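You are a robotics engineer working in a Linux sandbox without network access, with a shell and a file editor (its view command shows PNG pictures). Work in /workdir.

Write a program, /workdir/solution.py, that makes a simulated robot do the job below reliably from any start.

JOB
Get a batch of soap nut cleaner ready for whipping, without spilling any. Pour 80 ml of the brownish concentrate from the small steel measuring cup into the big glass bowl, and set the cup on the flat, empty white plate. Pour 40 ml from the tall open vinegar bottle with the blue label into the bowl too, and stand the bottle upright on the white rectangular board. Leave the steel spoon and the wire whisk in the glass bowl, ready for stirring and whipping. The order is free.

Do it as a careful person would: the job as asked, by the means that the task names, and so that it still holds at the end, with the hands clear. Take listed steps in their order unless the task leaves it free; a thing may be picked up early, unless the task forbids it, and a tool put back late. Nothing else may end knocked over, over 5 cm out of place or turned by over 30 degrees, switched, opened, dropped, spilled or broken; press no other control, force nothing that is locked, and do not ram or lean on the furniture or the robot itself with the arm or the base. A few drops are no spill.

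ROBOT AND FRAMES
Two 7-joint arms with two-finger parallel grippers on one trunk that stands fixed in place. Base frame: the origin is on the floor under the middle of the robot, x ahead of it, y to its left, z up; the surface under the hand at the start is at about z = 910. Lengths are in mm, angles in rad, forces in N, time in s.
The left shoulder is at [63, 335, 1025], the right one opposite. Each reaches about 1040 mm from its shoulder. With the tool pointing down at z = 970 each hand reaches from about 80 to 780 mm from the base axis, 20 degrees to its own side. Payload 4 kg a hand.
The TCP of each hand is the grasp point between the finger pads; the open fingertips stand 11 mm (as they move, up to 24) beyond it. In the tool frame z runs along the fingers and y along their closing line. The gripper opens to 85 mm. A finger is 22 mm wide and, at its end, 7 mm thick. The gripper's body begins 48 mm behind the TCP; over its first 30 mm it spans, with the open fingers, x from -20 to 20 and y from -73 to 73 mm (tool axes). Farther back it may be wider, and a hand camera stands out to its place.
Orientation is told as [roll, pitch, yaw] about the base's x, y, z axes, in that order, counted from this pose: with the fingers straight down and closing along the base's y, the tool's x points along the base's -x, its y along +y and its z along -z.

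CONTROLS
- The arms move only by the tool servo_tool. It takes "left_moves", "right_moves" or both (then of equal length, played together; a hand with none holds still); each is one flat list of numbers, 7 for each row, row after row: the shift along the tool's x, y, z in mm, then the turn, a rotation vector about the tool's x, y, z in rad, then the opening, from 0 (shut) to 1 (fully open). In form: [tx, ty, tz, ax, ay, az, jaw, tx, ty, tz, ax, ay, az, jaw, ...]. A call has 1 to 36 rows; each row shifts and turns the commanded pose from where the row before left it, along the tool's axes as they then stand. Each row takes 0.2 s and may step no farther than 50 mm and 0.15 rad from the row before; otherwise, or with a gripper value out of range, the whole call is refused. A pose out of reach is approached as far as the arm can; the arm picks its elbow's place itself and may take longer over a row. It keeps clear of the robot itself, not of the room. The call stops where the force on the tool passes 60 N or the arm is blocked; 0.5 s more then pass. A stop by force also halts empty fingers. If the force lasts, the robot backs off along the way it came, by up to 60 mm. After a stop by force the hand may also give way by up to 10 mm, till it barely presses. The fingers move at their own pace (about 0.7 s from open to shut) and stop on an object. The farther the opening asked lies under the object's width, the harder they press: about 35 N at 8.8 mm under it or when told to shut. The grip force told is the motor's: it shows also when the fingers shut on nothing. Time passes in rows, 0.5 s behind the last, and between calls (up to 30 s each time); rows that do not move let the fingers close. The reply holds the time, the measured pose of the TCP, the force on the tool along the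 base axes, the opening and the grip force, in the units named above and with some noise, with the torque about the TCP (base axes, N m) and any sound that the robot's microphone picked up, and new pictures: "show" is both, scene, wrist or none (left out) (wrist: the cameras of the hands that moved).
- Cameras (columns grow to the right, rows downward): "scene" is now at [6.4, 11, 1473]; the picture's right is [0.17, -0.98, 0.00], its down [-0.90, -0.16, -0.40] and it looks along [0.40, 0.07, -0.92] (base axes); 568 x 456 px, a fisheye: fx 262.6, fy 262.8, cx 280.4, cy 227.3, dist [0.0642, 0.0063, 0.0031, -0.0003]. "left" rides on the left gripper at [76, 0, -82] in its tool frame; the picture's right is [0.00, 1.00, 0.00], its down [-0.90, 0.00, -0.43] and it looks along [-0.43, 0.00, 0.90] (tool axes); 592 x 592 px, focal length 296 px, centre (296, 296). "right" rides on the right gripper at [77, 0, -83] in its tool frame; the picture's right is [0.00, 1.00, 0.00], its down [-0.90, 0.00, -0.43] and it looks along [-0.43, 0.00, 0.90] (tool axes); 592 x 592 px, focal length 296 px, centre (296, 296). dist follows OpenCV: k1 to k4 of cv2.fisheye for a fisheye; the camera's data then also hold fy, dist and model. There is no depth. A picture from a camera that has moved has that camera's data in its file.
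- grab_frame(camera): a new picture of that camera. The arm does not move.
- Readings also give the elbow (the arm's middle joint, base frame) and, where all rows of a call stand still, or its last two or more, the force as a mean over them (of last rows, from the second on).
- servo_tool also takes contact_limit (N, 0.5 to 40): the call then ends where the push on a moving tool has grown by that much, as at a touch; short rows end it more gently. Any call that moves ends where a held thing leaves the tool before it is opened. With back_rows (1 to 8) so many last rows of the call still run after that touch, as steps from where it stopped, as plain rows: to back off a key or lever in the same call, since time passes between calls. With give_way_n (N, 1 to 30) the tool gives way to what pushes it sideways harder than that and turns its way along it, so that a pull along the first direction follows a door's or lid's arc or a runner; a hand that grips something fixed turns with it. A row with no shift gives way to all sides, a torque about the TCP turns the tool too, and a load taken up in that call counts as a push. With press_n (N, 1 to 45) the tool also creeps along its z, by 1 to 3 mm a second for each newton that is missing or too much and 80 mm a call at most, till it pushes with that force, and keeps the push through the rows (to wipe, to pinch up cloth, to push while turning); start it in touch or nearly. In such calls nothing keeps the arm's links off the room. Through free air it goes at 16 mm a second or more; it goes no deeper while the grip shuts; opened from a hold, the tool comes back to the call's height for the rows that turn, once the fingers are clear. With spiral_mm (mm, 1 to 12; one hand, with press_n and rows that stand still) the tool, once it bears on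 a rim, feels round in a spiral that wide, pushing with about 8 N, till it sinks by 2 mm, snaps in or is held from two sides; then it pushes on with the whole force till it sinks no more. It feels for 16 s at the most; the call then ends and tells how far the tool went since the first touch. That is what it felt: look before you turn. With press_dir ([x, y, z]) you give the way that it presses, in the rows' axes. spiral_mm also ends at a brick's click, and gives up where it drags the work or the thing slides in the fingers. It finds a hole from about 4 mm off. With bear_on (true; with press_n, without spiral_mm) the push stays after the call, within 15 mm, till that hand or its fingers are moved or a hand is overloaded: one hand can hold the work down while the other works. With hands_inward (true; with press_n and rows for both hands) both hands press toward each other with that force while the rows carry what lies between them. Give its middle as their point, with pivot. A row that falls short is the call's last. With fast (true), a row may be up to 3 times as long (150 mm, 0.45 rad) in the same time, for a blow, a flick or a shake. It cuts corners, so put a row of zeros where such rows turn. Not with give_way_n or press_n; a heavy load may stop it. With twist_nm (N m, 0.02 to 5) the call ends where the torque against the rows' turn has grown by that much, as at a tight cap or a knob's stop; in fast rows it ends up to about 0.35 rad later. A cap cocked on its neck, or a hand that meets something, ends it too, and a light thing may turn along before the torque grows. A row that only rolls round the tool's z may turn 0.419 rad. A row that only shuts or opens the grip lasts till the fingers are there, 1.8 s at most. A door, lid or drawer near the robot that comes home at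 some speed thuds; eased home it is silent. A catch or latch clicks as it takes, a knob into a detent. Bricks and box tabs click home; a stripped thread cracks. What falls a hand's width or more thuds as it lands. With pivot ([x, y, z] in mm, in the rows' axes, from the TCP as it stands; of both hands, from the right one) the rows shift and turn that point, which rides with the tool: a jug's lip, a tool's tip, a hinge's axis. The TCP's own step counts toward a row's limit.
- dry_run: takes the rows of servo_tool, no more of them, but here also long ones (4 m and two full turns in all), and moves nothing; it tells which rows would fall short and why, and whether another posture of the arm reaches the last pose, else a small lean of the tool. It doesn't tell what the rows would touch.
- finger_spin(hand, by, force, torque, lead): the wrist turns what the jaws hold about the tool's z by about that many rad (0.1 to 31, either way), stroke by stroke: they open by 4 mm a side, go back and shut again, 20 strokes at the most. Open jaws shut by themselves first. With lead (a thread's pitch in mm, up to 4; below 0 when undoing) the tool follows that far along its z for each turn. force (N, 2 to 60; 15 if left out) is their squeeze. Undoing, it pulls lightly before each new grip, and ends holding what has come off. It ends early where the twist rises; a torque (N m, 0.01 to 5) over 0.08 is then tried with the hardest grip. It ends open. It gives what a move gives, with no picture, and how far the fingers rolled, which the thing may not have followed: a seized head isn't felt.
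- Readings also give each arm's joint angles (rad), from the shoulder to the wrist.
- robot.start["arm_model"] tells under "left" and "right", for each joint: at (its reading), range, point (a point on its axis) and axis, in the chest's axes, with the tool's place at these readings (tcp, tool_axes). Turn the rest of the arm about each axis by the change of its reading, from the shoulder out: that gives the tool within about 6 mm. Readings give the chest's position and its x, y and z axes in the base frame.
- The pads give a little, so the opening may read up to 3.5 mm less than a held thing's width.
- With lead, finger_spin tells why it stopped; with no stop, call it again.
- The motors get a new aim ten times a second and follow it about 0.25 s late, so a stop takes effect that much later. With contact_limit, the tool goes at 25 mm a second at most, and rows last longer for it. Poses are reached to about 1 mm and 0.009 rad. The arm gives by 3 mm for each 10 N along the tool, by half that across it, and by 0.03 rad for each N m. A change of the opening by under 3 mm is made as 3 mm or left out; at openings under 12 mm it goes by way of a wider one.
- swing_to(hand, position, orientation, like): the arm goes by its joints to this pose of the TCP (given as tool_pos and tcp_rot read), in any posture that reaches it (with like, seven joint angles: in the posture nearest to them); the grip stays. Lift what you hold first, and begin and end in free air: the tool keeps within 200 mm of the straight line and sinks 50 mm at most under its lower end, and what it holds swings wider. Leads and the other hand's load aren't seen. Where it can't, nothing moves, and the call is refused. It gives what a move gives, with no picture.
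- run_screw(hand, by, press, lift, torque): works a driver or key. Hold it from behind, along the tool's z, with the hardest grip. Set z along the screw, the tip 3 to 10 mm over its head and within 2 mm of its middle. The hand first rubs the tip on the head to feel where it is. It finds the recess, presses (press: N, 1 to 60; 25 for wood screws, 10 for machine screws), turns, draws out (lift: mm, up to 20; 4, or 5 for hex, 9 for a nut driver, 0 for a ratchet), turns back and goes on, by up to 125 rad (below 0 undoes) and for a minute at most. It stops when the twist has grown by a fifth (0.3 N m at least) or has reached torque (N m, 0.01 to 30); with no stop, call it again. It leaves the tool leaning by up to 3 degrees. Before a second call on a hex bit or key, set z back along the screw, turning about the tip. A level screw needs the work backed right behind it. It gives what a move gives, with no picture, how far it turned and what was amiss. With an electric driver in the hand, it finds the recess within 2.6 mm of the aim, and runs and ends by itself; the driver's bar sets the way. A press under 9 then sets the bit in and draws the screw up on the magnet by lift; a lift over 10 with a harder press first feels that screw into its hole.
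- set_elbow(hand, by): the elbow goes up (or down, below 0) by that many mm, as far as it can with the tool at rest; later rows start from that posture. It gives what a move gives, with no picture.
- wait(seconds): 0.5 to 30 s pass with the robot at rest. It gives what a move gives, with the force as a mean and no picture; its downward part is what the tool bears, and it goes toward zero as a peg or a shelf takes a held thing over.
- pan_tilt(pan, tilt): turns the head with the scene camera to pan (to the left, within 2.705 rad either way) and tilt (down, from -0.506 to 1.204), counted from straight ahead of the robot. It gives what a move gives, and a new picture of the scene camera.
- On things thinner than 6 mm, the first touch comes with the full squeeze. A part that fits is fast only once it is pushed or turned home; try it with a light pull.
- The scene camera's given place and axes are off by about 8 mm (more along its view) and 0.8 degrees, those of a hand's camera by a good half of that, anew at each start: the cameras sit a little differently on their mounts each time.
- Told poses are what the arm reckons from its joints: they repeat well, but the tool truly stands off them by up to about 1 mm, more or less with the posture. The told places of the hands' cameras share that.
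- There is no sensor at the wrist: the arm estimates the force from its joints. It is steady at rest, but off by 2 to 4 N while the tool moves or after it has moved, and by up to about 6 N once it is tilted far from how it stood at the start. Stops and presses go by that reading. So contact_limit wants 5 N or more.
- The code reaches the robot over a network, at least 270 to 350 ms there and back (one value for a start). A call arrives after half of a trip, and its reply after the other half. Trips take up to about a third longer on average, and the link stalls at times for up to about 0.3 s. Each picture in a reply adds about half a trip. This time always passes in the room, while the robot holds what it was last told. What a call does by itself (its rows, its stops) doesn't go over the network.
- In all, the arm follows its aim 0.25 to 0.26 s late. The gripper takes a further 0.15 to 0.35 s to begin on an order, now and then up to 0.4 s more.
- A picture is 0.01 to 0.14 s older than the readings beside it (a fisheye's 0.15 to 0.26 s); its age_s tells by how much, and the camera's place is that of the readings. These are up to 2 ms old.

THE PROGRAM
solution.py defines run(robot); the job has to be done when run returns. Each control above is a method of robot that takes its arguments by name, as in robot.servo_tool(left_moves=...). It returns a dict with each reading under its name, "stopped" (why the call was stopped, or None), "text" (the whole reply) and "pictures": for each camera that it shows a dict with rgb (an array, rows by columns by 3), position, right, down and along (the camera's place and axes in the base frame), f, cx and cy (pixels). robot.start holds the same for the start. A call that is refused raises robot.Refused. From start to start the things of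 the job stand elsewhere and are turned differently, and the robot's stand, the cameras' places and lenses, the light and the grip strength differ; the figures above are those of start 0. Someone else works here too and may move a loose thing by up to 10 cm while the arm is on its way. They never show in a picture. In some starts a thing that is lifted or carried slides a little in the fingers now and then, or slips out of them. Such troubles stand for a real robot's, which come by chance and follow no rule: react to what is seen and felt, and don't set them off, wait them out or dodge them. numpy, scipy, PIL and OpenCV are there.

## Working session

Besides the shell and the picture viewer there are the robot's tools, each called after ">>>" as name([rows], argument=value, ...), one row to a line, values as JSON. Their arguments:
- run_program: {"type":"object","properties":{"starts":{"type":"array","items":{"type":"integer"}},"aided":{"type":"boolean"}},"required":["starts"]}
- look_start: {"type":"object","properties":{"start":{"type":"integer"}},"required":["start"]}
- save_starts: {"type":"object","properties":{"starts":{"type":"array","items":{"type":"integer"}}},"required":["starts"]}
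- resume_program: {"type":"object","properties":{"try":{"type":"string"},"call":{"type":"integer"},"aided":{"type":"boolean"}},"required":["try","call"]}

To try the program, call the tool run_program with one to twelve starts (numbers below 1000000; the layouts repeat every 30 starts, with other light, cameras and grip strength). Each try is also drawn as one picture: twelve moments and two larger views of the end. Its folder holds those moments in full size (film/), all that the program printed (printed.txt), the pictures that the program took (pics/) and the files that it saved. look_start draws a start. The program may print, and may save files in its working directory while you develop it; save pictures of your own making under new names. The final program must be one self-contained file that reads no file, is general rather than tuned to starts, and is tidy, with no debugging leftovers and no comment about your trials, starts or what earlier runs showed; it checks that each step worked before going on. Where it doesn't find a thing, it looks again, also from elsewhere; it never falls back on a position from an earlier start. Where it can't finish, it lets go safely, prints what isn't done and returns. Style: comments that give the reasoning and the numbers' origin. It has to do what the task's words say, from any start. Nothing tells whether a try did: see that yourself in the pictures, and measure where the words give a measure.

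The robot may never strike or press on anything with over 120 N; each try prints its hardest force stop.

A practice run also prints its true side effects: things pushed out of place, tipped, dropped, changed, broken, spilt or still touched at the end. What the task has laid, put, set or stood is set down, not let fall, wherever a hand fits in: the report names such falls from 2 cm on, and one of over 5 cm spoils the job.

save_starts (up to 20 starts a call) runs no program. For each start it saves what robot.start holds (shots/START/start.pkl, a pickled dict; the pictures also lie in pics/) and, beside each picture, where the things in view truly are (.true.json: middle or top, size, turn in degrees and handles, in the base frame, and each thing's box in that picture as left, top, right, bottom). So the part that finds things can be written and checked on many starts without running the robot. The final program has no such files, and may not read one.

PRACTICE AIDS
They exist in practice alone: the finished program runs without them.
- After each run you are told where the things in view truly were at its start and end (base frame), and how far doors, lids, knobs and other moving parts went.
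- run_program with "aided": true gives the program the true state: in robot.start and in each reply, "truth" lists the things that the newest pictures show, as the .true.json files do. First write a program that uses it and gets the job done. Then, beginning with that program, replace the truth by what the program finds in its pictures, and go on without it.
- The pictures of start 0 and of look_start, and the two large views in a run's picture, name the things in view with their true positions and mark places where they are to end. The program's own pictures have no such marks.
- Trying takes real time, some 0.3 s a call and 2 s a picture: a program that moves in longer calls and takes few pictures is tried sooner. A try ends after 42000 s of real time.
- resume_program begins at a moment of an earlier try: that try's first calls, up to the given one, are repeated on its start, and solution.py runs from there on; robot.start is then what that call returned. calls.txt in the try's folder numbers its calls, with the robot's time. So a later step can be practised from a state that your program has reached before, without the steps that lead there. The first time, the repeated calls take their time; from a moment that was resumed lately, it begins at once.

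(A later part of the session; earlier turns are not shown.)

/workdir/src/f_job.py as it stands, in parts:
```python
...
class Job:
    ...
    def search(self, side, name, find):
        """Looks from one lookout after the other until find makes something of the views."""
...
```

>>> run_program(starts=[1,5,8,10,19,20], aided=true)

```text
start 1: the program ran to its end; ended at 546 s after 321 calls; force stops 0; side effects: none; picture: runs/010_start1/film.png
truly, at the start (base frame, mm): measuring cup middle [300.0, -142.0, 936.0], turned -90.0 degrees; glass bowl middle [585.0, 100.0, 970.0], turned -90.0 degrees; side plate middle [287.0, -455.0, 920.0], turned 85.0 degrees; vinegar bottle middle [234.0, 11.0, 1026.0], turned 26.0 degrees; white board middle [585.0, 100.0, 914.0], turned -88.0 degrees; spoon middle [358.0, 298.0, 919.0], turned 73.0 degrees; whisk middle [230.0, 280.0, 937.0], turned -90.0 degrees; whipping disc middle [447.0, -143.0, 942.0], turned to -0.0 degrees (shut 0.0, open 360.0); blender foot middle [524.0, -143.0, 941.0], turned -90.0 degrees; lid middle [370.0, 450.0, 919.0], turned -90.0 degrees
truly, at the end (base frame, mm): measuring cup middle [260.0, -477.0, 942.0], turned -140.0 degrees; glass bowl middle [585.0, 100.0, 970.0], turned -90.0 degrees; side plate middle [287.0, -455.0, 920.0], turned 85.0 degrees; vinegar bottle middle [482.0, -37.0, 1034.0], turned -29.0 degrees; white board middle [585.0, 100.0, 914.0], turned -88.0 degrees; spoon middle [616.0, 125.0, 978.0], turned 173.0 degrees; whisk middle [592.0, 148.0, 1009.0], turned -111.0 degrees; lid middle [370.0, 450.0, 919.0], turned -90.0 degrees; soap nut middle [491.0, -415.0, 923.0], turned -90.0 degrees; soap nut middle [501.0, -441.0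, 922.0], turned -90.0 degrees; soap nut middle [503.0, -402.0, 923.0], turned -90.0 degrees; soap nut middle [511.0, -423.0, 923.0], turned -90.0 degrees; soap nut middle [525.0, -400.0, 923.0], turned -90.0 degrees; soap nut middle [526.0, -448.0, 922.0], turned -90.0 degrees; soap nut dish middle [530.0, -410.0, 925.0], turned -90.0 degrees; soap nut middle [536.0, -413.0, 923.0], turned -90.0 degrees
truly, parts that move: whipping disc turns from 0 (shut) to 360 (open) degrees: -0 at the start, -0 to -0 on the way, -0 at the end; blender high speed button slides from 0 (shut) to 3 (open) mm: -0 at the start, -0 to -0 on the way, -0 at the end; top drawer slides from 0 (shut) to 635 (open) mm: 0 at the start, 0 to 0 on the way, 0 at the end; blender low speed button slides from 0 (shut) to 3 (open) mm: -0 at the start, -0 to -0 on the way, -0 at the end; kitchen scale tare button slides from 0 (shut) to 2 (open) mm: -0 at the start, -0 to -0 on the way, -0 at the end; spray bottle trigger turns from 0 (shut) to 20 (open) degrees: -0 at the start, -0 to -0 on the way, -0 at the end; second drawer slides from 0 (shut) to 635 (open) mm: 0 at the start, 0 to 0 on the way, 0 at the end
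Poured 81 ml from the cup.
Poured 39 ml from the bottle.

start 5: the program ran to its end; ended at 491 s after 310 calls; force stops 0; side effects: none; picture: runs/010_start5/film.png
truly, at the start (base frame, mm): measuring cup middle [300.0, -142.0, 936.0], turned -90.0 degrees; glass bowl middle [585.0, 100.0, 970.0], turned -90.0 degrees; side plate middle [300.0, -280.0, 920.0], turned -90.0 degrees; vinegar bottle middle [382.0, 108.0, 1026.0], turned -102.0 degrees; white board middle [585.0, 100.0, 914.0], turned -88.0 degrees; spoon middle [370.0, 284.0, 919.0], turned -110.0 degrees; whisk middle [230.0, 280.0, 937.0], turned -90.0 degrees; whipping disc middle [447.0, -143.0, 942.0], turned to -0.0 degrees (shut 0.0, open 360.0); blender foot middle [524.0, -143.0, 941.0], turned -90.0 degrees; lid middle [370.0, 450.0, 919.0], turned -90.0 degrees
truly, at the end (base frame, mm): measuring cup middle [284.0, -320.0, 942.0], turned -109.0 degrees; glass bowl middle [585.0, 100.0, 970.0], turned -90.0 degrees; side plate middle [300.0, -280.0, 920.0], turned -90.0 degrees; vinegar bottle middle [483.0, -39.0, 1034.0], turned -118.0 degrees; white board middle [585.0, 100.0, 914.0], turned -88.0 degrees; spoon middle [619.0, 130.0, 979.0], turned 173.0 degrees; whisk middle [592.0, 147.0, 1009.0], turned -109.0 degrees; lid middle [370.0, 450.0, 919.0], turned -90.0 degrees; soap nut middle [491.0, -415.0, 923.0], turned -90.0 degrees; soap nut middle [501.0, -441.0, 922.0], turned -90.0 degrees; soap nut middle [503.0, -402.0, 923.0], turned -90.0 degrees; soap nut middle [511.0, -423.0, 923.0], turned -90.0 degrees; soap nut middle [525.0, -400.0, 923.0], turned -90.0 degrees; soap nut middle [526.0, -448.0, 922.0], turned -90.0 degrees;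 soap nut dish middle [530.0, -410.0, 925.0], turned -90.0 degrees; soap nut middle [536.0, -413.0, 923.0], turned -90.0 degrees
truly, parts that move: whipping disc turns from 0 (shut) to 360 (open) degrees: -0 at the start, -0 to -0 on the way, -0 at the end; blender high speed button slides from 0 (shut) to 3 (open) mm: -0 at the start, -0 to -0 on the way, -0 at the end; top drawer slides from 0 (shut) to 635 (open) mm: 0 at the start, 0 to 0 on the way, 0 at the end; blender low speed button slides from 0 (shut) to 3 (open) mm: -0 at the start, -0 to -0 on the way, -0 at the end; spray bottle trigger turns from 0 (shut) to 20 (open) degrees: -0 at the start, -0 to -0 on the way, -0 at the end; second drawer slides from 0 (shut) to 635 (open) mm: 0 at the start, 0 to 0 on the way, 0 at the end
Poured 81 ml from the cup.
Poured 39 ml from the bottle.

start 8: the program ran to its end; ended at 866 s after 418 calls; force stops 0; side effects: none; picture: runs/010_start8/film.png
truly, at the start (base frame, mm): measuring cup middle [350.0, -192.0, 936.0], turned -90.0 degrees; glass bowl middle [635.0, 50.0, 970.0], turned -90.0 degrees; side plate middle [372.0, -445.0, 920.0], turned -104.0 degrees; vinegar bottle middle [408.0, 137.0, 1026.0], turned 140.0 degrees; white board middle [635.0, 50.0, 914.0], turned -88.0 degrees; spoon middle [383.0, 240.0, 919.0], turned 0.0 degrees; whisk middle [280.0, 230.0, 937.0], turned -90.0 degrees; whipping disc middle [497.0, -193.0, 942.0], turned to -0.0 degrees (shut 0.0, open 360.0); blender foot middle [574.0, -193.0, 941.0], turned -90.0 degrees; lid middle [420.0, 400.0, 919.0], turned -90.0 degrees
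truly, at the end (base frame, mm): measuring cup middle [353.0, -470.0, 942.0], turned -131.0 degrees; glass bowl middle [635.0, 50.0, 970.0], turned -90.0 degrees; side plate middle [372.0, -445.0, 920.0], turned -104.0 degrees; vinegar bottle middle [530.0, -90.0, 1034.0], turned 124.0 degrees; white board middle [635.0, 50.0, 914.0], turned -88.0 degrees; spoon middle [653.0, 76.0, 976.0], turned -166.0 degrees; whisk middle [642.0, 95.0, 1011.0], turned -111.0 degrees; lid middle [420.0, 400.0, 919.0], turned -90.0 degrees; soap nut middle [541.0, -465.0, 923.0], turned -90.0 degrees; soap nut middle [553.0, -452.0, 923.0], turned -90.0 degrees; soap nut middle [551.0, -491.0, 922.0], turned -90.0 degrees; soap nut middle [561.0, -473.0, 923.0], turned -90.0 degrees; soap nut middle [575.0, -450.0, 923.0], turned -90.0 degrees; whipping disc middle [497.0, -193.0, 942.0], turned to -0.0 degrees (shut 0.0, open 360.0); soap nut dish middle [580.0, -460.0, 925.0], turned -90.0 degrees; soap nut middle [576.0, -498.0, 922.0], turned -90.0 degrees
truly, parts that move: whipping disc turns from 0 (shut) to 360 (open) degrees: -0 at the start, -0 to -0 on the way, -0 at the end; spray bottle trigger turns from 0 (shut) to 20 (open) degrees: -0 at the start, -0 to -0 on the way, -0 at the end; top drawer slides from 0 (shut) to 635 (open) mm: 0 at the start, 0 to 0 on the way, 0 at the end; blender high speed button slides from 0 (shut) to 3 (open) mm: -0 at the start, -0 to -0 on the way, -0 at the end; blender low speed button slides from 0 (shut) to 3 (open) mm: -0 at the start, -0 to -0 on the way, -0 at the end; second drawer slides from 0 (shut) to 635 (open) mm: 0 at the start, 0 to 0 on the way, 0 at the end
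Poured 82 ml from the cup.
Trouble: the cup does not stand where it was put.
Poured 40 ml from the bottle.
Trouble: the cup could not be picked up.
Trouble: the cup could not be picked up.
Not done: the cup is not in its place.

start 10: the program ran to its end; ended at 478 s after 285 calls; force stops 0; side effects: none; picture: runs/010_start10/film.png
truly, at the start (base frame, mm): measuring cup middle [400.0, -92.0, 936.0], turned -90.0 degrees; glass bowl middle [685.0, 150.0, 970.0], turned -90.0 degrees; side plate middle [400.0, -335.0, 920.0], turned 94.0 degrees; vinegar bottle middle [336.0, 128.0, 1026.0], turned -98.0 degrees; white board middle [685.0, 150.0, 914.0], turned -88.0 degrees; spoon middle [492.0, 258.0, 919.0], turned 93.0 degrees; whisk middle [330.0, 330.0, 937.0], turned -90.0 degrees; whipping disc middle [547.0, -93.0, 942.0], turned to -0.0 degrees (shut 0.0, open 360.0); blender foot middle [624.0, -93.0, 941.0], turned -90.0 degrees
truly, at the end (base frame, mm): measuring cup middle [374.0, -368.0, 942.0], turned -129.0 degrees; glass bowl middle [685.0, 150.0, 970.0], turned -90.0 degrees; side plate middle [400.0, -335.0, 920.0], turned 94.0 degrees; vinegar bottle middle [582.0, 9.0, 1034.0], turned -113.0 degrees; white board middle [685.0, 150.0, 914.0], turned -88.0 degrees; spoon middle [709.0, 145.0, 972.0], turned 144.0 degrees; whisk middle [690.0, 198.0, 1011.0], turned -112.0 degrees; lid middle [470.0, 500.0, 919.0], turned -90.0 degrees; soap nut middle [591.0, -365.0, 923.0], turned -90.0 degrees; soap nut middle [601.0, -391.0, 922.0], turned -90.0 degrees
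truly, parts that move: whipping disc turns from 0 (shut) to 360 (open) degrees: -0 at the start, -0 to -0 on the way, -0 at the end; top drawer slides from 0 (shut) to 635 (open) mm: 0 at the start, 0 to 0 on the way, 0 at the end; blender high speed button slides from 0 (shut) to 3 (open) mm: -0 at the start, -0 to -0 on the way, -0 at the end; blender low speed button slides from 0 (shut) to 3 (open) mm: -0 at the start, -0 to -0 on the way, -0 at the end; spray bottle trigger turns from 0 (shut) to 20 (open) degrees: -0 at the start, -0 to -0 on the way, -0 at the end; second drawer slides from 0 (shut) to 635 (open) mm: 0 at the start, 0 to 0 on the way, 0 at the end
Poured 79 ml from the cup.
Poured 39 ml from the bottle.

start 19: the program ran to its end; ended at 555 s after 329 calls; force stops 0; side effects: none; picture: runs/010_start19/film.png
truly, at the start (base frame, mm): measuring cup middle [300.0, -92.0, 936.0], turned -90.0 degrees; glass bowl middle [585.0, 150.0, 970.0], turned -90.0 degrees; side plate middle [261.0, -343.0, 920.0], turned 94.0 degrees; vinegar bottle middle [203.0, -23.0, 1026.0], turned 20.0 degrees; white board middle [585.0, 150.0, 914.0], turned -88.0 degrees; spoon middle [305.0, 324.0, 919.0], turned 90.0 degrees; whisk middle [230.0, 330.0, 937.0], turned -90.0 degrees; whipping disc middle [447.0, -93.0, 942.0], turned to -0.0 degrees (shut 0.0, open 360.0); blender foot middle [524.0, -93.0, 941.0], turned -90.0 degrees; lid middle [370.0, 500.0, 919.0], turned -90.0 degrees; stick blender middle [716.0, -94.0, 938.0], turned -90.0 degrees
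truly, at the end (base frame, mm): measuring cup middle [240.0, -380.0, 942.0], turned -120.0 degrees; glass bowl middle [585.0, 150.0, 970.0], turned -90.0 degrees; side plate middle [261.0, -343.0, 920.0], turned 94.0 degrees; vinegar bottle middle [482.0, 8.0, 1034.0], turned -36.0 degrees; white board middle [585.0, 150.0, 914.0], turned -88.0 degrees; spoon middle [612.0, 175.0, 977.0], turned 176.0 degrees; whisk middle [590.0, 199.0, 1010.0], turned -113.0 degrees; lid middle [370.0, 500.0, 919.0], turned -90.0 degrees; soap nut middle [491.0, -365.0, 923.0], turned -90.0 degrees; soap nut middle [501.0, -391.0, 922.0], turned -90.0 degrees; soap nut middle [503.0, -352.0, 923.0], turned -90.0 degrees; soap nut middle [511.0, -373.0, 923.0], turned -90.0 degrees; soap nut middle [526.0, -398.0, 922.0], turned -90.0 degrees; soap nut middle [525.0, -350.0, 923.0], turned -90.0 degrees; kitchen scale tare button middle [450.0, -629.0, 929.0], slid to -0.0 (shut 0.0, open 2.0); soap nut dish middle [530.0, -360.0, 925.0], turned -90.0 degrees
truly, parts that move: whipping disc turns from 0 (shut) to 360 (open) degrees: -0 at the start, -0 to -0 on the way, -0 at the end; kitchen scale tare button slides from 0 (shut) to 2 (open) mm: -0 at the start, -0 to -0 on the way, -0 at the end; top drawer slides from 0 (shut) to 635 (open) mm: 0 at the start, 0 to 0 on the way, 0 at the end; blender high speed button slides from 0 (shut) to 3 (open) mm: -0 at the start, -0 to -0 on the way, -0 at the end; blender low speed button slides from 0 (shut) to 3 (open) mm: -0 at the start, -0 to -0 on the way, -0 at the end; spray bottle trigger turns from 0 (shut) to 20 (open) degrees: -0 at the start, -0 to -0 on the way, -0 at the end; second drawer slides from 0 (shut) to 635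 (open) mm: 0 at the start, 0 to 0 on the way, 0 at the end
Poured 80 ml from the cup.
Poured 40 ml from the bottle.

start 20: the program ran to its end; ended at 495 s after 296 calls; force stops 0; side effects: none; picture: runs/010_start20/film.png
truly, at the start (base frame, mm): measuring cup middle [300.0, -192.0, 936.0], turned -90.0 degrees; glass bowl middle [585.0, 50.0, 970.0], turned -90.0 degrees; side plate middle [265.0, -430.0, 920.0], turned 23.0 degrees; vinegar bottle middle [390.0, 31.0, 1026.0], turned 90.0 degrees; white board middle [585.0, 50.0, 914.0], turned -88.0 degrees; spoon middle [353.0, 247.0, 919.0], turned 57.0 degrees; whisk middle [221.0, 181.0, 937.0], turned -81.0 degrees; whipping disc middle [447.0, -193.0, 942.0], turned to -0.0 degrees (shut 0.0, open 360.0); blender foot middle [524.0, -193.0, 941.0], turned -90.0 degrees; lid middle [370.0, 400.0, 919.0], turned -90.0 degrees; soap nut middle [503.0, -452.0, 923.0], turned -90.0 degrees
truly, at the end (base frame, mm): measuring cup middle [238.0, -462.0, 942.0], turned -129.0 degrees; glass bowl middle [585.0, 50.0, 970.0], turned -90.0 degrees; side plate middle [265.0, -430.0, 920.0], turned 23.0 degrees; vinegar bottle middle [482.0, -90.0, 1034.0], turned 74.0 degrees; white board middle [585.0, 50.0, 914.0], turned -88.0 degrees; spoon middle [626.0, 48.0, 982.0], turned 179.0 degrees; whisk middle [591.0, 98.0, 1009.0], turned -111.0 degrees; lid middle [370.0, 400.0, 919.0], turned -90.0 degrees; soap nut middle [491.0, -465.0, 923.0], turned -90.0 degrees; soap nut middle [503.0, -452.0, 923.0], turned -90.0 degrees; soap nut middle [501.0, -491.0, 922.0], turned -90.0 degrees; soap nut middle [511.0, -473.0, 923.0], turned -90.0 degrees; soap nut middle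 [525.0, -450.0, 923.0], turned -90.0 degrees; soap nut dish middle [530.0, -460.0, 925.0], turned -90.0 degrees; soap nut middle [536.0, -463.0, 923.0], turned -90.0 degrees; soap nut middle [526.0, -498.0, 922.0], turned -90.0 degrees
truly, parts that move: whipping disc turns from 0 (shut) to 360 (open) degrees: -0 at the start, -0 to -0 on the way, -0 at the end; blender high speed button slides from 0 (shut) to 3 (open) mm: -0 at the start, -0 to -0 on the way, -0 at the end; blender low speed button slides from 0 (shut) to 3 (open) mm: -0 at the start, -0 to -0 on the way, -0 at the end; top drawer slides from 0 (shut) to 635 (open) mm: 0 at the start, 0 to 0 on the way, 0 at the end; spray bottle trigger turns from 0 (shut) to 20 (open) degrees: -0 at the start, -0 to -0 on the way, -0 at the end; second drawer slides from 0 (shut) to 635 (open) mm: 0 at the start, 0 to 0 on the way, 0 at the end
Poured 79 ml from the cup.
Poured 39 ml from the bottle.
```

```bash
cd /workdir; for s in 8; do grep -E "SEE|TROUBLE|HIDDEN|WALL|GRIPSEEN|SUNK|STOP|REFUSED|set_elbow" runs/010_start$s/log.txt | cut -c1-170 | head -70; done
```

```text
  WALL -810
  SEE find bottle ok fit 0.75 other 0.00 [408.8 136.2 910. ] 0.0 err -1.1 0.1 0.0 pic 6
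  SEE find cup ok fit 0.73 other 0.50 [ 351. -151.  910.] 88.9 err -2.5 -1.0 -1.1 pic 6
  SEE find plate ok fit 0.87 other 0.00 [ 371.2 -445.7  910. ] 6.7 err 0.9 -0.6 0.0 pic 6
  SEE find board ok fit 0.69 other 0.33 [634.2  50.  910. ] 1.9 err -0.7 0.0 -0.1 pic 6
  SEE find spoon NONE fit 0.47 other 0.31 [382.5 239.5 910. ] 0.1 err -0.5 -0.5 0.1 pic 6
  SEE find whisk ok fit 0.41 other 0.25 [276.8 231.9 910. ] -89.9 err -1.9 -3.2 0.1 pic 6
  SEE find cup ok fit 0.65 other 0.63 [ 351.5 -149.7  910. ] 88.7 err -1.2 -1.5 -1.3 pic 8
  SEE confirm cup ok fit 0.75 other 0.00 [ 350.7 -150.5  910. ] 89.0 err -2.0 -0.7 -1.0 pic 9
  SEE confirm cup ok fit 0.68 other 0.00 [ 349.7 -149.4  910. ] 88.3 err -0.9 0.3 -1.7 pic 10
  SUNK cup False 0.668 0.676
  SUNK cup False 0.668 0.679
  SEE find bottle NONE fit 0.31 other 0.00 [419.8 173.  910. ] 0.0 err 14.1 -35.1 0.0 pic 14
CALL 136 t=176.7 real=428 do_cup set_elbow right [676.0 -2.2 1091.2] q[-0.1 0.8 -0.7 1.0 -0.3 1.1 1.3] F[0.4 0.7 -1.0] gap 77.3  
  SEE find plate ok fit 0.65 other 0.00 [ 372.7 -443.2  910. ] -0.4 err -1.9 0.3 0.0 pic 70
CALL 142 t=196.4 real=553 do_cup servo_tool right [373.1 -443.5 959.7] q[-1.6 0.5 -0.7 2.1 -0.7 1.0 2.3] F[-0.1 1.5 1.8] gap 77.3 STOP stopped in row 23 (right hand): the
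  SEE find plate ok fit 0.67 other 0.00 [ 373.  -443.7  910. ] 4.6 err -1.5 0.7 0.0 pic 71
  SEE find cup NONE fit 0.49 other 0.40 [ 380.  -438.2  916. ] 49.6 err -1.8 0.5 0.6 pic 72
TROUBLE the cup does not stand where it was put
  SEE find bottle ok fit 0.72 other 0.00 [408. 136. 910.] 0.0 err -0.6 0.8 0.0 pic 74
  SEE confirm bottle ok fit 0.73 other 0.00 [408.5 135.8 910. ] 0.0 err -1.2 0.6 0.0 pic 75
  SUNK bottle False 0.000 0.000
  SUNK bottle False 0.000 0.001
  SEE find board ok fit 0.74 other 0.43 [634.1  49.9 910. ] 1.9 err -0.9 -0.0 -0.1 pic 122
  GRIPSEEN True slide [0. 0. 1.] pivot [0. 0. 0.] pic 123
  SEE find bottle ok fit 0.70 other 0.00 [529.9 -90.6 918. ] -15.0 err -0.4 0.5 0.0 pic 124
  SEE find cup ok fit 0.57 other 0.32 [ 378.8 -437.6  910. ] 49.7 err -2.1 1.8 0.7 pic 126
  SEE find cup NONE fit 0.49 other 0.39 [ 383.  -435.9  910. ] 48.9 err 1.9 -0.3 -0.1 pic 127
  SEE find cup ok fit 0.59 other 0.29 [ 379.7 -440.7  910. ] 48.6 err -3.9 -0.9 -0.4 pic 128
  SEE find cup NONE fit 0.49 other 0.41 [ 381.1 -435.1  910. ] 50.3 err 1.3 1.7 1.3 pic 129
  SEE find cup ok fit 0.56 other 0.28 [ 381.1 -440.2  910. ] 48.3 err -2.6 -1.7 -0.7 pic 130
  SEE find cup NONE fit 0.48 other 0.41 [ 380.3 -438.3  910. ] 48.9 err -1.7 0.2 -0.1 pic 131
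  SEE find cup ok fit 0.59 other 0.30 [ 380.4 -440.7  910. ] 48.1 err -3.4 -1.4 -0.9 pic 132
  SEE find cup NONE fit 0.47 other 0.42 [ 381.5 -435.1  910. ] 49.9 err 1.6 1.4 0.9 pic 133
  SEE find cup ok fit 0.54 other 0.28 [ 380.6 -439.8  910. ] 48.3 err -2.6 -1.0 -0.7 pic 134
  SEE find cup NONE fit 0.47 other 0.41 [ 382.8 -435.9  910. ] 48.9 err 1.8 -0.1 -0.1 pic 135
  SEE find cup ok fit 0.58 other 0.29 [ 378.5 -437.6  910. ] 49.7 err -2.4 2.0 0.7 pic 136
  SEE find cup NONE fit 0.48 other 0.39 [ 380.5 -438.7  910. ] 49.0 err -1.8 -0.2 -0.0 pic 137
  SEE find cup ok fit 0.58 other 0.32 [ 378.3 -437.8  910. ] 49.9 err -2.6 2.0 0.9 pic 138
  SEE find cup NONE fit 0.47 other 0.39 [ 380.6 -438.9  910. ] 48.7 err -1.9 -0.4 -0.3 pic 139
TROUBLE the cup could not be picked up
  SEE find cup ok fit 0.58 other 0.31 [ 380.4 -440.   910. ] 48.7 err -2.9 -0.9 -0.3 pic 141
  SEE find cup NONE fit 0.47 other 0.40 [ 380.6 -438.3  910. ] 49.0 err -1.5 -0.0 0.0 pic 142
  SEE find cup ok fit 0.55 other 0.29 [ 378.7 -437.8  910. ] 49.7 err -2.4 1.8 0.7 pic 143
  SEE find cup NONE fit 0.49 other 0.40 [ 382.8 -436.2  910. ] 48.7 err 1.6 -0.3 -0.3 pic 144
  SEE find cup ok fit 0.57 other 0.30 [ 378.7 -437.8  910. ] 49.6 err -2.4 1.8 0.6 pic 145
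  SEE find cup NONE fit 0.48 other 0.39 [ 383. -436.  910.] 48.6 err 1.8 -0.3 -0.4 pic 146
  SEE find cup ok fit 0.57 other 0.29 [ 381.3 -440.4  910. ] 48.0 err -2.6 -1.9 -1.0 pic 147
  SEE find cup NONE fit 0.47 other 0.41 [ 383.1 -435.9  910. ] 48.9 err 1.9 -0.3 -0.1 pic 148
  SEE find cup ok fit 0.58 other 0.31 [ 379.  -437.8  910. ] 49.3 err -2.1 1.5 0.3 pic 149
  SEE find cup NONE fit 0.46 other 0.39 [ 381.3 -435.2  910. ] 50.3 err 1.3 1.5 1.3 pic 150
  SEE find cup ok fit 0.56 other 0.29 [ 380.2 -439.8  910. ] 48.4 err -2.9 -0.7 -0.6 pic 151
  SEE find cup NONE fit 0.48 other 0.40 [ 380.5 -438.5  910. ] 49.0 err -1.7 -0.1 0.0 pic 152
  SEE find cup ok fit 0.58 other 0.29 [ 378.6 -437.4  910. ] 49.7 err -2.1 2.0 0.7 pic 153
  SEE find cup NONE fit 0.48 other 0.40 [ 383.2 -435.7  910. ] 48.7 err 2.2 -0.3 -0.3 pic 154
TROUBLE the cup could not be picked up
  HIDDEN 0 pic 156
  SEE find spoon ok fit 0.72 other 0.37 [381.4 239.9 910. ] -0.6 err -1.6 -0.1 -0.6 pic 157
  SEE find spoon ok fit 0.80 other 0.43 [381.4 239.6 910. ] -0.0 err -1.6 -0.4 -0.0 pic 158
  SEE confirm spoon ok fit 0.79 other 0.00 [381.2 239.4 910. ] -0.0 err -1.8 -0.6 -0.0 pic 159
  SEE confirm spoon ok fit 0.71 other 0.00 [385.9 239.6 910. ] 0.3 err 2.9 -0.4 0.3 pic 160
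  HIDDEN 904 pic 165
  HIDDEN 898 pic 167
  SEE find whisk ok fit 0.48 other 0.26 [278.5 236.9 910. ] -89.1 err -6.9 -1.5 0.9 pic 168
  SEE confirm whisk ok fit 0.57 other 0.00 [278.5 240.4 910. ] -89.7 err -10.4 -1.5 0.3 pic 169
  SEE confirm whisk ok fit 0.68 other 0.00 [279.4 224.  910. ] -89.0 err 6.0 -0.6 1.0 pic 170
  HIDDEN 2430 pic 175
```

View /workdir/runs/010_start8/film.png

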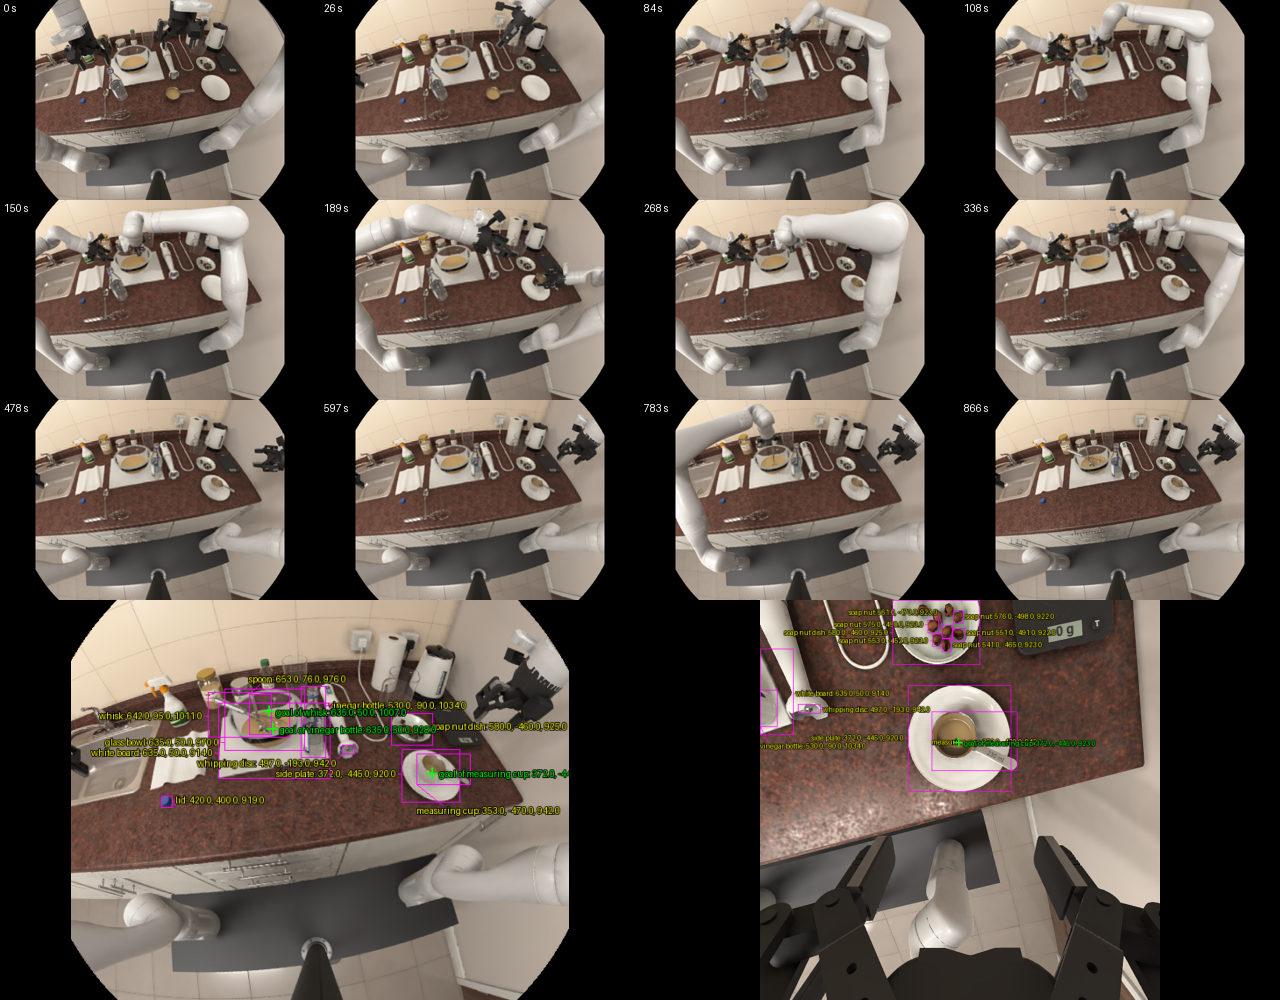

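```bash
cd /workdir && cat > dev/brief.py <<'EOF'
import sys,re,glob
for d in sys.argv[1:]:
  for f in sorted(glob.glob(f'/workdir/runs/{d}*/log.txt')):
    o=[]
    for l in open(f):
        w=l.split()
        if not w: continue
        if w[0]=='SEE':
            e=re.search(r'err (\S+) (\S+) (\S+)',l); big=e and (max(abs(float(e.group(1))),abs(float(e.group(2))))>3.5)
            o.append('%s%s%s%s%s'%('' if w[1]=='find' else '~',w[2][:3],'!' if w[3]=='NONE' else '',w[5][1:],'(%s,%s)'%e.group(1,2) if big else ''))
        elif w[0]=='HIDDEN': o.append('H'+w[1])
        elif w[0]=='WALL': o.append('W'+w[1])
        elif w[0]=='SUNK': o.append('S%s%s/%s'%('!' if w[2]=='True' else '',w[3][1:4],w[4][1:4]))
        elif w[0]=='GRIPSEEN': o.append('G'+''.join(w[1:-2]).replace('slide','').replace('pivot',''))
        elif w[0] in('TROUBLE','REFUSED'): o.append('<<'+l.strip()+'>>')
        elif 'STOP' in l: o.append('STOP#%s:%s@%s'%(w[1],w[4].split('<')[0],w[9].strip(']')))
        elif w[0]=='CALL' and ("['" in l): o.append('SND#%s%s'%(w[1],l[l.index("['"):].strip()[:60]))
    print(f.split('/')[-2],*o)
EOF
python dev/brief.py 010_start1 010_start5 010_start20; grep -E "TRUE" runs/010_start8/log.txt | grep -E "cup" | sed -n '1,200p' | awk 'NR<=8 || NR%6==0' | cut -c1-100 | tail -20;  grep -E "TRUE" runs/010_start8/log.txt | grep -E "cup" | tail -5
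```

```text
010_start1 W-760 bot.69 cup.76 pla.91 boa.65 spo.60 whi.40(-8.2,-3.0) cup.72 ~cup.72 ~cup.81 S.65/.66 S.65/.67 bot.59 pla.70 pla.70 cup.54 bot.75 ~bot.78 S.00/.00 S.00/.00 boa.75 GTrue[0.0.0.][0.1.-0.] bot.80 H0 spo.70 ~spo.73 ~spo.71 STOP#264:rises_to@973.7 spo.69 ~spo.76 ~spo.72(4.1,-0.1) H813 H806 whi.52 ~whi.63(4.3,-3.7) ~whi.75(5.3,-1.9) H2020
010_start10 W-710 bot.79 cup.80 pla.85 boa.67 spo.66 whi.37(-11.0,-1.0) cup.66 ~cup.67 ~cup.68 S.60/.62 S.60/.62 bot.72 pla.71 pla.71 cup.55 bot.87 ~bot.83 S.00/.00 S.00/.00 boa.72 GTrue[0.0.-1.][0.0.0.] bot.78 H0 spo.64 ~spo.76 ~spo.71 H831 H862 whi.51(-5.0,-1.5) ~whi.67(5.3,-1.2) ~whi.61 H2764
010_start19 W-710 bot.42 cup.85 pla.86 boa.68 spo.53 whi.36(-8.8,-1.7) cup.70 ~cup.79 ~cup.77 S.70/.70 S.70/.70 bot!.27(-93.4,89.1) pla.73 pla.71 cup.58 bot.77 ~bot.85 S!.00/.30 STOP#152:lift@1028.0 STOP#154:lift@1028.1 bot.77 ~bot.83 S.00/.00 S.00/.00 boa.73 GTrue[0.0.0.][0.0.0.] bot.80 H0 spo.60 ~spo.72 ~spo.68 H776 H762 whi.49 ~whi.58(5.0,-2.8) ~whi.74(6.2,-0.9) STOP#300:rises_to@981.2 whi.47 ~whi.61(5.0,-1.0) ~whi.72(5.2,-1.4) H1736
010_start5 W-750 bot.75 cup.66 pla.83 boa.62 spo.49 whi.41 cup.64 ~cup.72 ~cup.76 S.68/.69 S.68/.69 bot.82 pla.74 pla.74 cup.56 bot.81 ~bot.84 S.00/.00 S.00/.00 boa.75 GTrue[0.0.5.][0.1.-0.] bot.76 H0 spo.60 ~spo.70 ~spo.70 H747 H753 whi.52 ~whi.67(4.0,-0.9) ~whi.72(5.3,-0.9) H1661
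010_start20 W-810 bot.68 cup.74 pla.81 boa.60 spo.60 whi.43(-9.9,-2.6) cup.68 ~cup.74 ~cup.65 S.61/.62 S.61/.64 bot.72 pla.70 pla.67 cup.57 bot.66 ~bot.73 S.00/.00 S.00/.00 boa.74 GTrue[0.0.-2.][0.1.-0.] bot.72 H0 spo.72 ~spo.74 ~spo.75 H460 H425 whi.52 ~whi.65(5.6,-2.0) ~whi.80(6.6,-1.0) H1400
  TRUE 0 measuring cup [350.0, -192.0, 936.0] -90.0 0 [910.0, 962.0]
  TRUE 20 measuring cup [350.0, -192.0, 980.0] -90.0 0 [954.0, 1006.0]
  TRUE 21 measuring cup [350.0, -192.0, 981.0] -90.0 0 [955.0, 1007.0]
  TRUE 22 measuring cup [350.0, -193.0, 1094.0] -90.0 0 [1068.0, 1120.0]
  TRUE 23 measuring cup [349.0, -193.0, 1094.0] -90.0 0 [1068.0, 1120.0]
  TRUE 27 measuring cup [673.0, -47.0, 1076.0] -95.0 0 [1050.0, 1102.0]
  TRUE 28 measuring cup [673.0, -47.0, 1075.0] -95.0 0 [1049.0, 1102.0]
  TRUE 29 measuring cup [670.0, -44.0, 1066.0] -96.0 12 [1023.0, 1110.0]
  TRUE 37 measuring cup [670.0, -43.0, 1065.0] -97.0 18 [1014.0, 1116.0]
  TRUE 43 measuring cup [669.0, -42.0, 1064.0] -98.0 25 [1003.0, 1124.0]
  TRUE 50 measuring cup [666.0, -37.0, 1060.0] -100.0 29 [997.0, 1124.0]
  TRUE 61 measuring cup [664.0, -34.0, 1062.0] -102.0 38 [990.0, 1135.0]
  TRUE 67 measuring cup [662.0, -32.0, 1067.0] -104.0 43 [990.0, 1143.0]
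  TRUE 80 measuring cup [659.0, -29.0, 1074.0] -107.0 50 [992.0, 1156.0]
  TRUE 89 measuring cup [657.0, -25.0, 1078.0] -110.0 55 [993.0, 1162.0]
  TRUE 98 measuring cup [656.0, -24.0, 1080.0] -111.0 57 [994.0, 1166.0]
  TRUE 114 measuring cup [653.0, -20.0, 1083.0] -112.0 61 [997.0, 1170.0]
  TRUE 123 measuring cup [652.0, -18.0, 1085.0] -113.0 62 [997.0, 1172.0]
  TRUE 134 measuring cup [671.0, -42.0, 1072.0] -97.0 9 [1032.0, 1112.0]
  TRUE 145 measuring cup [353.0, -470.0, 942.0] -131.0 0 [916.0, 968.0]
  TRUE 137 measuring cup [347.0, -474.0, 983.0] -130.0 9 [943.0, 1023.0]
  TRUE 138 measuring cup [347.0, -475.0, 983.0] -130.0 9 [943.0, 1023.0]
  TRUE 142 measuring cup [347.0, -473.0, 941.0] -130.0 9 [901.0, 981.0]
  TRUE 143 measuring cup [347.0, -474.0, 943.0] -130.0 9 [903.0, 983.0]
  TRUE 145 measuring cup [353.0, -470.0, 942.0] -131.0 0 [916.0, 968.0]
```

```bash
cd /workdir && cat dev/e3.py | cut -c1-220 | head -40; for s in 1 5 8 10 19 20; do echo "== $s: $(grep VOL runs/010_start$s/log.txt | awk '{printf "%s@%s ", $3, $NF}' | sed 's/@-1//g' | cut -c1-1300)"; done | head -3
```

```text
CUPG=tool_pose([-72,0,50],0,45)
BG=tool_pose([0,0,100],0,22)
def cup_pour(bowl,h,side,th):
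    t=h+side; R=tipped(t,th)@upright([0,0,0],h).R
    lip=at_height(bowl,np.interp(th,[0,60],[1095,1050]))-heading(t)*25
    return Pose(lip-R@(heading(side)*39+UP*52),R).times(CUPG)
def bot_pour(bowl,t,side,th):
    R=tipped(t,th)@upright([0,0,0],t-side).R
    lip=at_height(bowl,np.interp(th,[0,30,45,60,80,90],[1275,1255,1185,1138,1086,1068]))-heading(t)*35
    return Pose(lip-R@(UP*233),R).times(BG)
def run(robot):
    np.set_printoptions(suppress=True,precision=2,linewidth=200)
    rd=dict(robot.start); Lf=Arm(robot,'left',rd); R=Arm(robot,'right',rd)
    T={t['name']:t for t in robot.start['truth']}
    bowl=np.array(T['glass bowl']['centre']); b=at_height(T['vinegar bottle']['centre'],910); c=at_height(T['measuring cup']['centre'],910)+[0,43.5,0]; pl=at_height(T['side plate']['centre'],912)
    scale=at_height(bowl,922)+[-45,-718,0]
    def snap(cam,tag,names=()):
        rep=robot.grab_frame(camera=cam); print('SNAP',cam,tag,rd['t'],[(t['name'],t['centre'],t['yaw'],t['tilt']) for t in rep['truth'] if t['name'] in names])
    def st(tag): print(tag,rd['t'],R.pose.p,np.array(R.pose.gap_to(R.aim))*[1,57.3],R.joints,R.read('contact_force'),R.gap,R.read('gripper_force'))
    def weigh(P,gap):
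        R.move(P.shifted(UP*20),step=25); print(R.try_move(P,step=3,contact_limit=7)); st('down'); P=R.pose
        R.set_gap(gap); snap('scene','scale'); snap('right','scale',['measuring cup','vinegar bottle'])
        if gap>80: R.move(P.shifted(-P.R[:,2]*90)); snap('right','scale'); R.move(P,step=20)
        else: R.move(P.shifted([-30,-40,50]).shifted([30,40,0]),P.shifted([-30,-40,50])); snap('right','scale'); R.move(P.shifted(UP*50),P,step=20)
        R.set_gap(0); st('regrip')
    W=camera_pose(at_height(bowl,1195)-130*heading(-70),-70,47)
    H=W.at_height(1238).shifted(-100*heading(-20)); Lf.swing(H,Lf.model.posture(H,30)); snap('left','cal')
    Lf.move(camera_pose(at_height(bowl,1300)+[-30,10,0],-20,62)); snap('left','cal')
    Lf.move(W); snap('left','watch')
    G=upright(c,90).times(CUPG); H=G.at_height(1238); R.swing(H,R.model.posture(H,35)); st('swung')
    R.set_gap(45); R.move(G.shifted(UP*50)); snap('right','cup')
    print(robot.dry_run(right_moves=[float(v) for r in R.rows(R.aim,[G],40,.1) for v in r]))
    print(robot.dry_run(right_moves=[float(v) for r in R.rows(R.aim,[G.shifted([900,0,0])],45,.1) for v in r]))
    R.move(G,step=15); R.set_gap(0); st('grip'); snap('right','held',['measuring cup'])
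    R.move(G.at_height(1060),step=12); st('lift'); snap('right','held',['measuring cup'])
    S=upright(scale,0).times(CUPG)
    R.move(S.at_height(1060),step=20,turn=.08); weigh(S,45)
    R.move(S.at_height(1100),step=15); R.move(cup_pour(bowl,50,60,0),step=20,turn=.08); snap('left','c0',['measuring cup'])
    for th in (20,28,34,40,46,52,58,64,70,80):
        R.move(cup_pour(bowl,50,60,th),turn=.03); st(f'cup {th}')
== 1: 306.4 None None 306.4 None 297.4 306.3 309.8 309.6 309.2 309.2 309.3@12 309.3@15.0 309.1@17.9 309.3@20.6 309.3@23.2 309.3@25.7 309.2@28.1 308.7@30.4 311.6@32.6 311.8@34.9 314.4@37.2 318.1@39.5 333.9@41.9 334.4@41.9 336.1@41.6 341.9@42.4 344.0@44.7 345.8@46.5 349.6@48.6 359.5@51.2 365.6@51.6 365.8@50.2 365.7@48.9 365.7@51.0 366.9@53.8 379.3@56.6 375.3@55.6 375.8@54.7 375.7@54.3 377.6@56.4 379.2@58.3 381.2@59.2 381.9@58.4 382.7@58.3 381.4@58.7 382.9@60.3 385.6@61.8 386.9@62.3 387.2@61.8 387.6@61.8 387.3@62.5 389.1@63.5 389.7@64.3 390.7 389.8 389.7 387.7 387.0 391.0 391.3 391.6 391.4 391.4@60 391.4@64.0 391.4@67.8 391.3@71.3 391.3@74.6 391.3@77.7 391.2@80.3 391.2@82.4 391.1@84.0 391.2@85.3 391.1@86.4 391.2@87.4 391.3@88.2 391.0@88.9 392.4@89.6 394.0@90.3 396.6@91.0 405.7@91.7 414.8@91.8 425.9@91.5 430.5@91.3 429.7 428.7 428.6 428.3@90.3 429.7@90.6 429.7@90.6 429.7@90.7 429.9@90.9 430.3@91.2 430.4@91.4 431.7@91.6 431.0 430.8 424.8 426.2 428.7 428.4 430.1 
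== 5: 56.7 None None 299.1 None 295.0 299.4 300.4 302.0 302.0 301.8 301.8@12 302.1@15.0 302.3@17.9 302.1@20.6 301.9@23.2 301.8@25.7 301.7@28.1 301.8@30.4 301.8@32.6 301.6@34.9 300.2@37.2 312.6@39.5 321.2@41.2 325.6@40.5 325.0@39.3 325.7@40.3 329.9@42.7 333.8@45.2 344.8@47.1 349.1@47.0 348.0@45.7 347.5@45.6 347.8@48.2 355.4@50.8 360.1@52.9 361.6@51.6 360.8@50.3 360.4@51.8 362.8@54.5 366.6@57.1 368.9@57.9 370.9@56.9 371.3@56.0 371.8@55.8 371.0@56.7 372.4@58.5 372.4@60.3 376.9@62.1 377.9@61.4 378.6@60.8 378.4@60.2 378.4@61.1 378.8@62.3 379.0@63.5 380.7@64.6 382.9@65.2 382.9 382.6 379.8 380.7 384.8 383.2 384.0 384.1 383.7@60 384.0@64.0 383.4@67.8 383.9@71.3 383.9@74.6 383.9@77.7 383.9@80.3 383.0@82.4 382.9@84.0 383.6@85.3 383.8@86.4 383.4@87.4 384.5@88.2 386.5@88.9 388.6@89.6 398.4@90.3 411.9@90.2 419.7@90.0 421.7 421.0 420.3 419.9@89.0 420.5@89.3 421.5@89.4 422.4@89.6 422.7@89.7 424.4@89.8 421.8 422.2 423.3@88.8 423.8@89.0 424.2 422.6 423.1 417.7 417.8 418.8 422.0 421.4 
== 8: 297.1 None None 298.4 None 297.0 300.8 305.4 305.5 305.4 305.0 304.9@12 305.3@15.0 305.4@17.9 305.2@20.6 304.8@23.2 305.3@25.7 305.2@28.1 305.2@30.4 304.6@32.6 305.2@34.9 304.8@37.2 305.5@39.5 313.0@41.9 322.4@44.1 322.7@44.1 323.7@44.1 326.8@45.9 335.0@48.4 342.2@49.9 344.1@49.8 345.7@49.9 346.2@51.7 352.9@54.5 361.5@56.7 360.9@55.3 361.9@53.9 362.5@54.9 365.1@57.8 373.2@60.4 370.5@59.3 370.0@58.2 371.8@59.7 374.6@62.0 374.0@62.8 375.8@63.2 375.6@63.9 378.6@65.8 379.1@65.5 378.8@65.4 378.2@65.8 380.0@67.4 382.4@68.9 381.9@68.8 382.5@68.6 383.1@69.4 383.9@70.5 384.2@71.3 386.9@72.1 387.1 386.6 378.6 380.4 386.0 383.8 384.1 384.0 384.1@60 384.0@64.0 383.6@67.8 383.5@71.3 383.3@74.6 383.1@77.7 383.1@80.3 383.1@82.4 383.6@84.0 383.3@85.3 383.3@86.4 383.4@87.4 383.4@88.2 385.3@88.9 389.2@89.6 396.9@90.3 405.3@90.3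 411.9@89.9 416.9@89.7 414.9@89.6 416.2@89.4 418.7@89.5 419.1@89.7 419.4@89.6 422.4@89.7 423.0@89.8 421.1 421.2 421.9@88.8 421.8@89.0 421.4@89.2 421.6@89.4 421.7@89.7 423.4@89.9 423.3@90.1 424.4 423.7 424.2 416.2 418.2 418.4 418.1 422.1 421.9 421.9 
```

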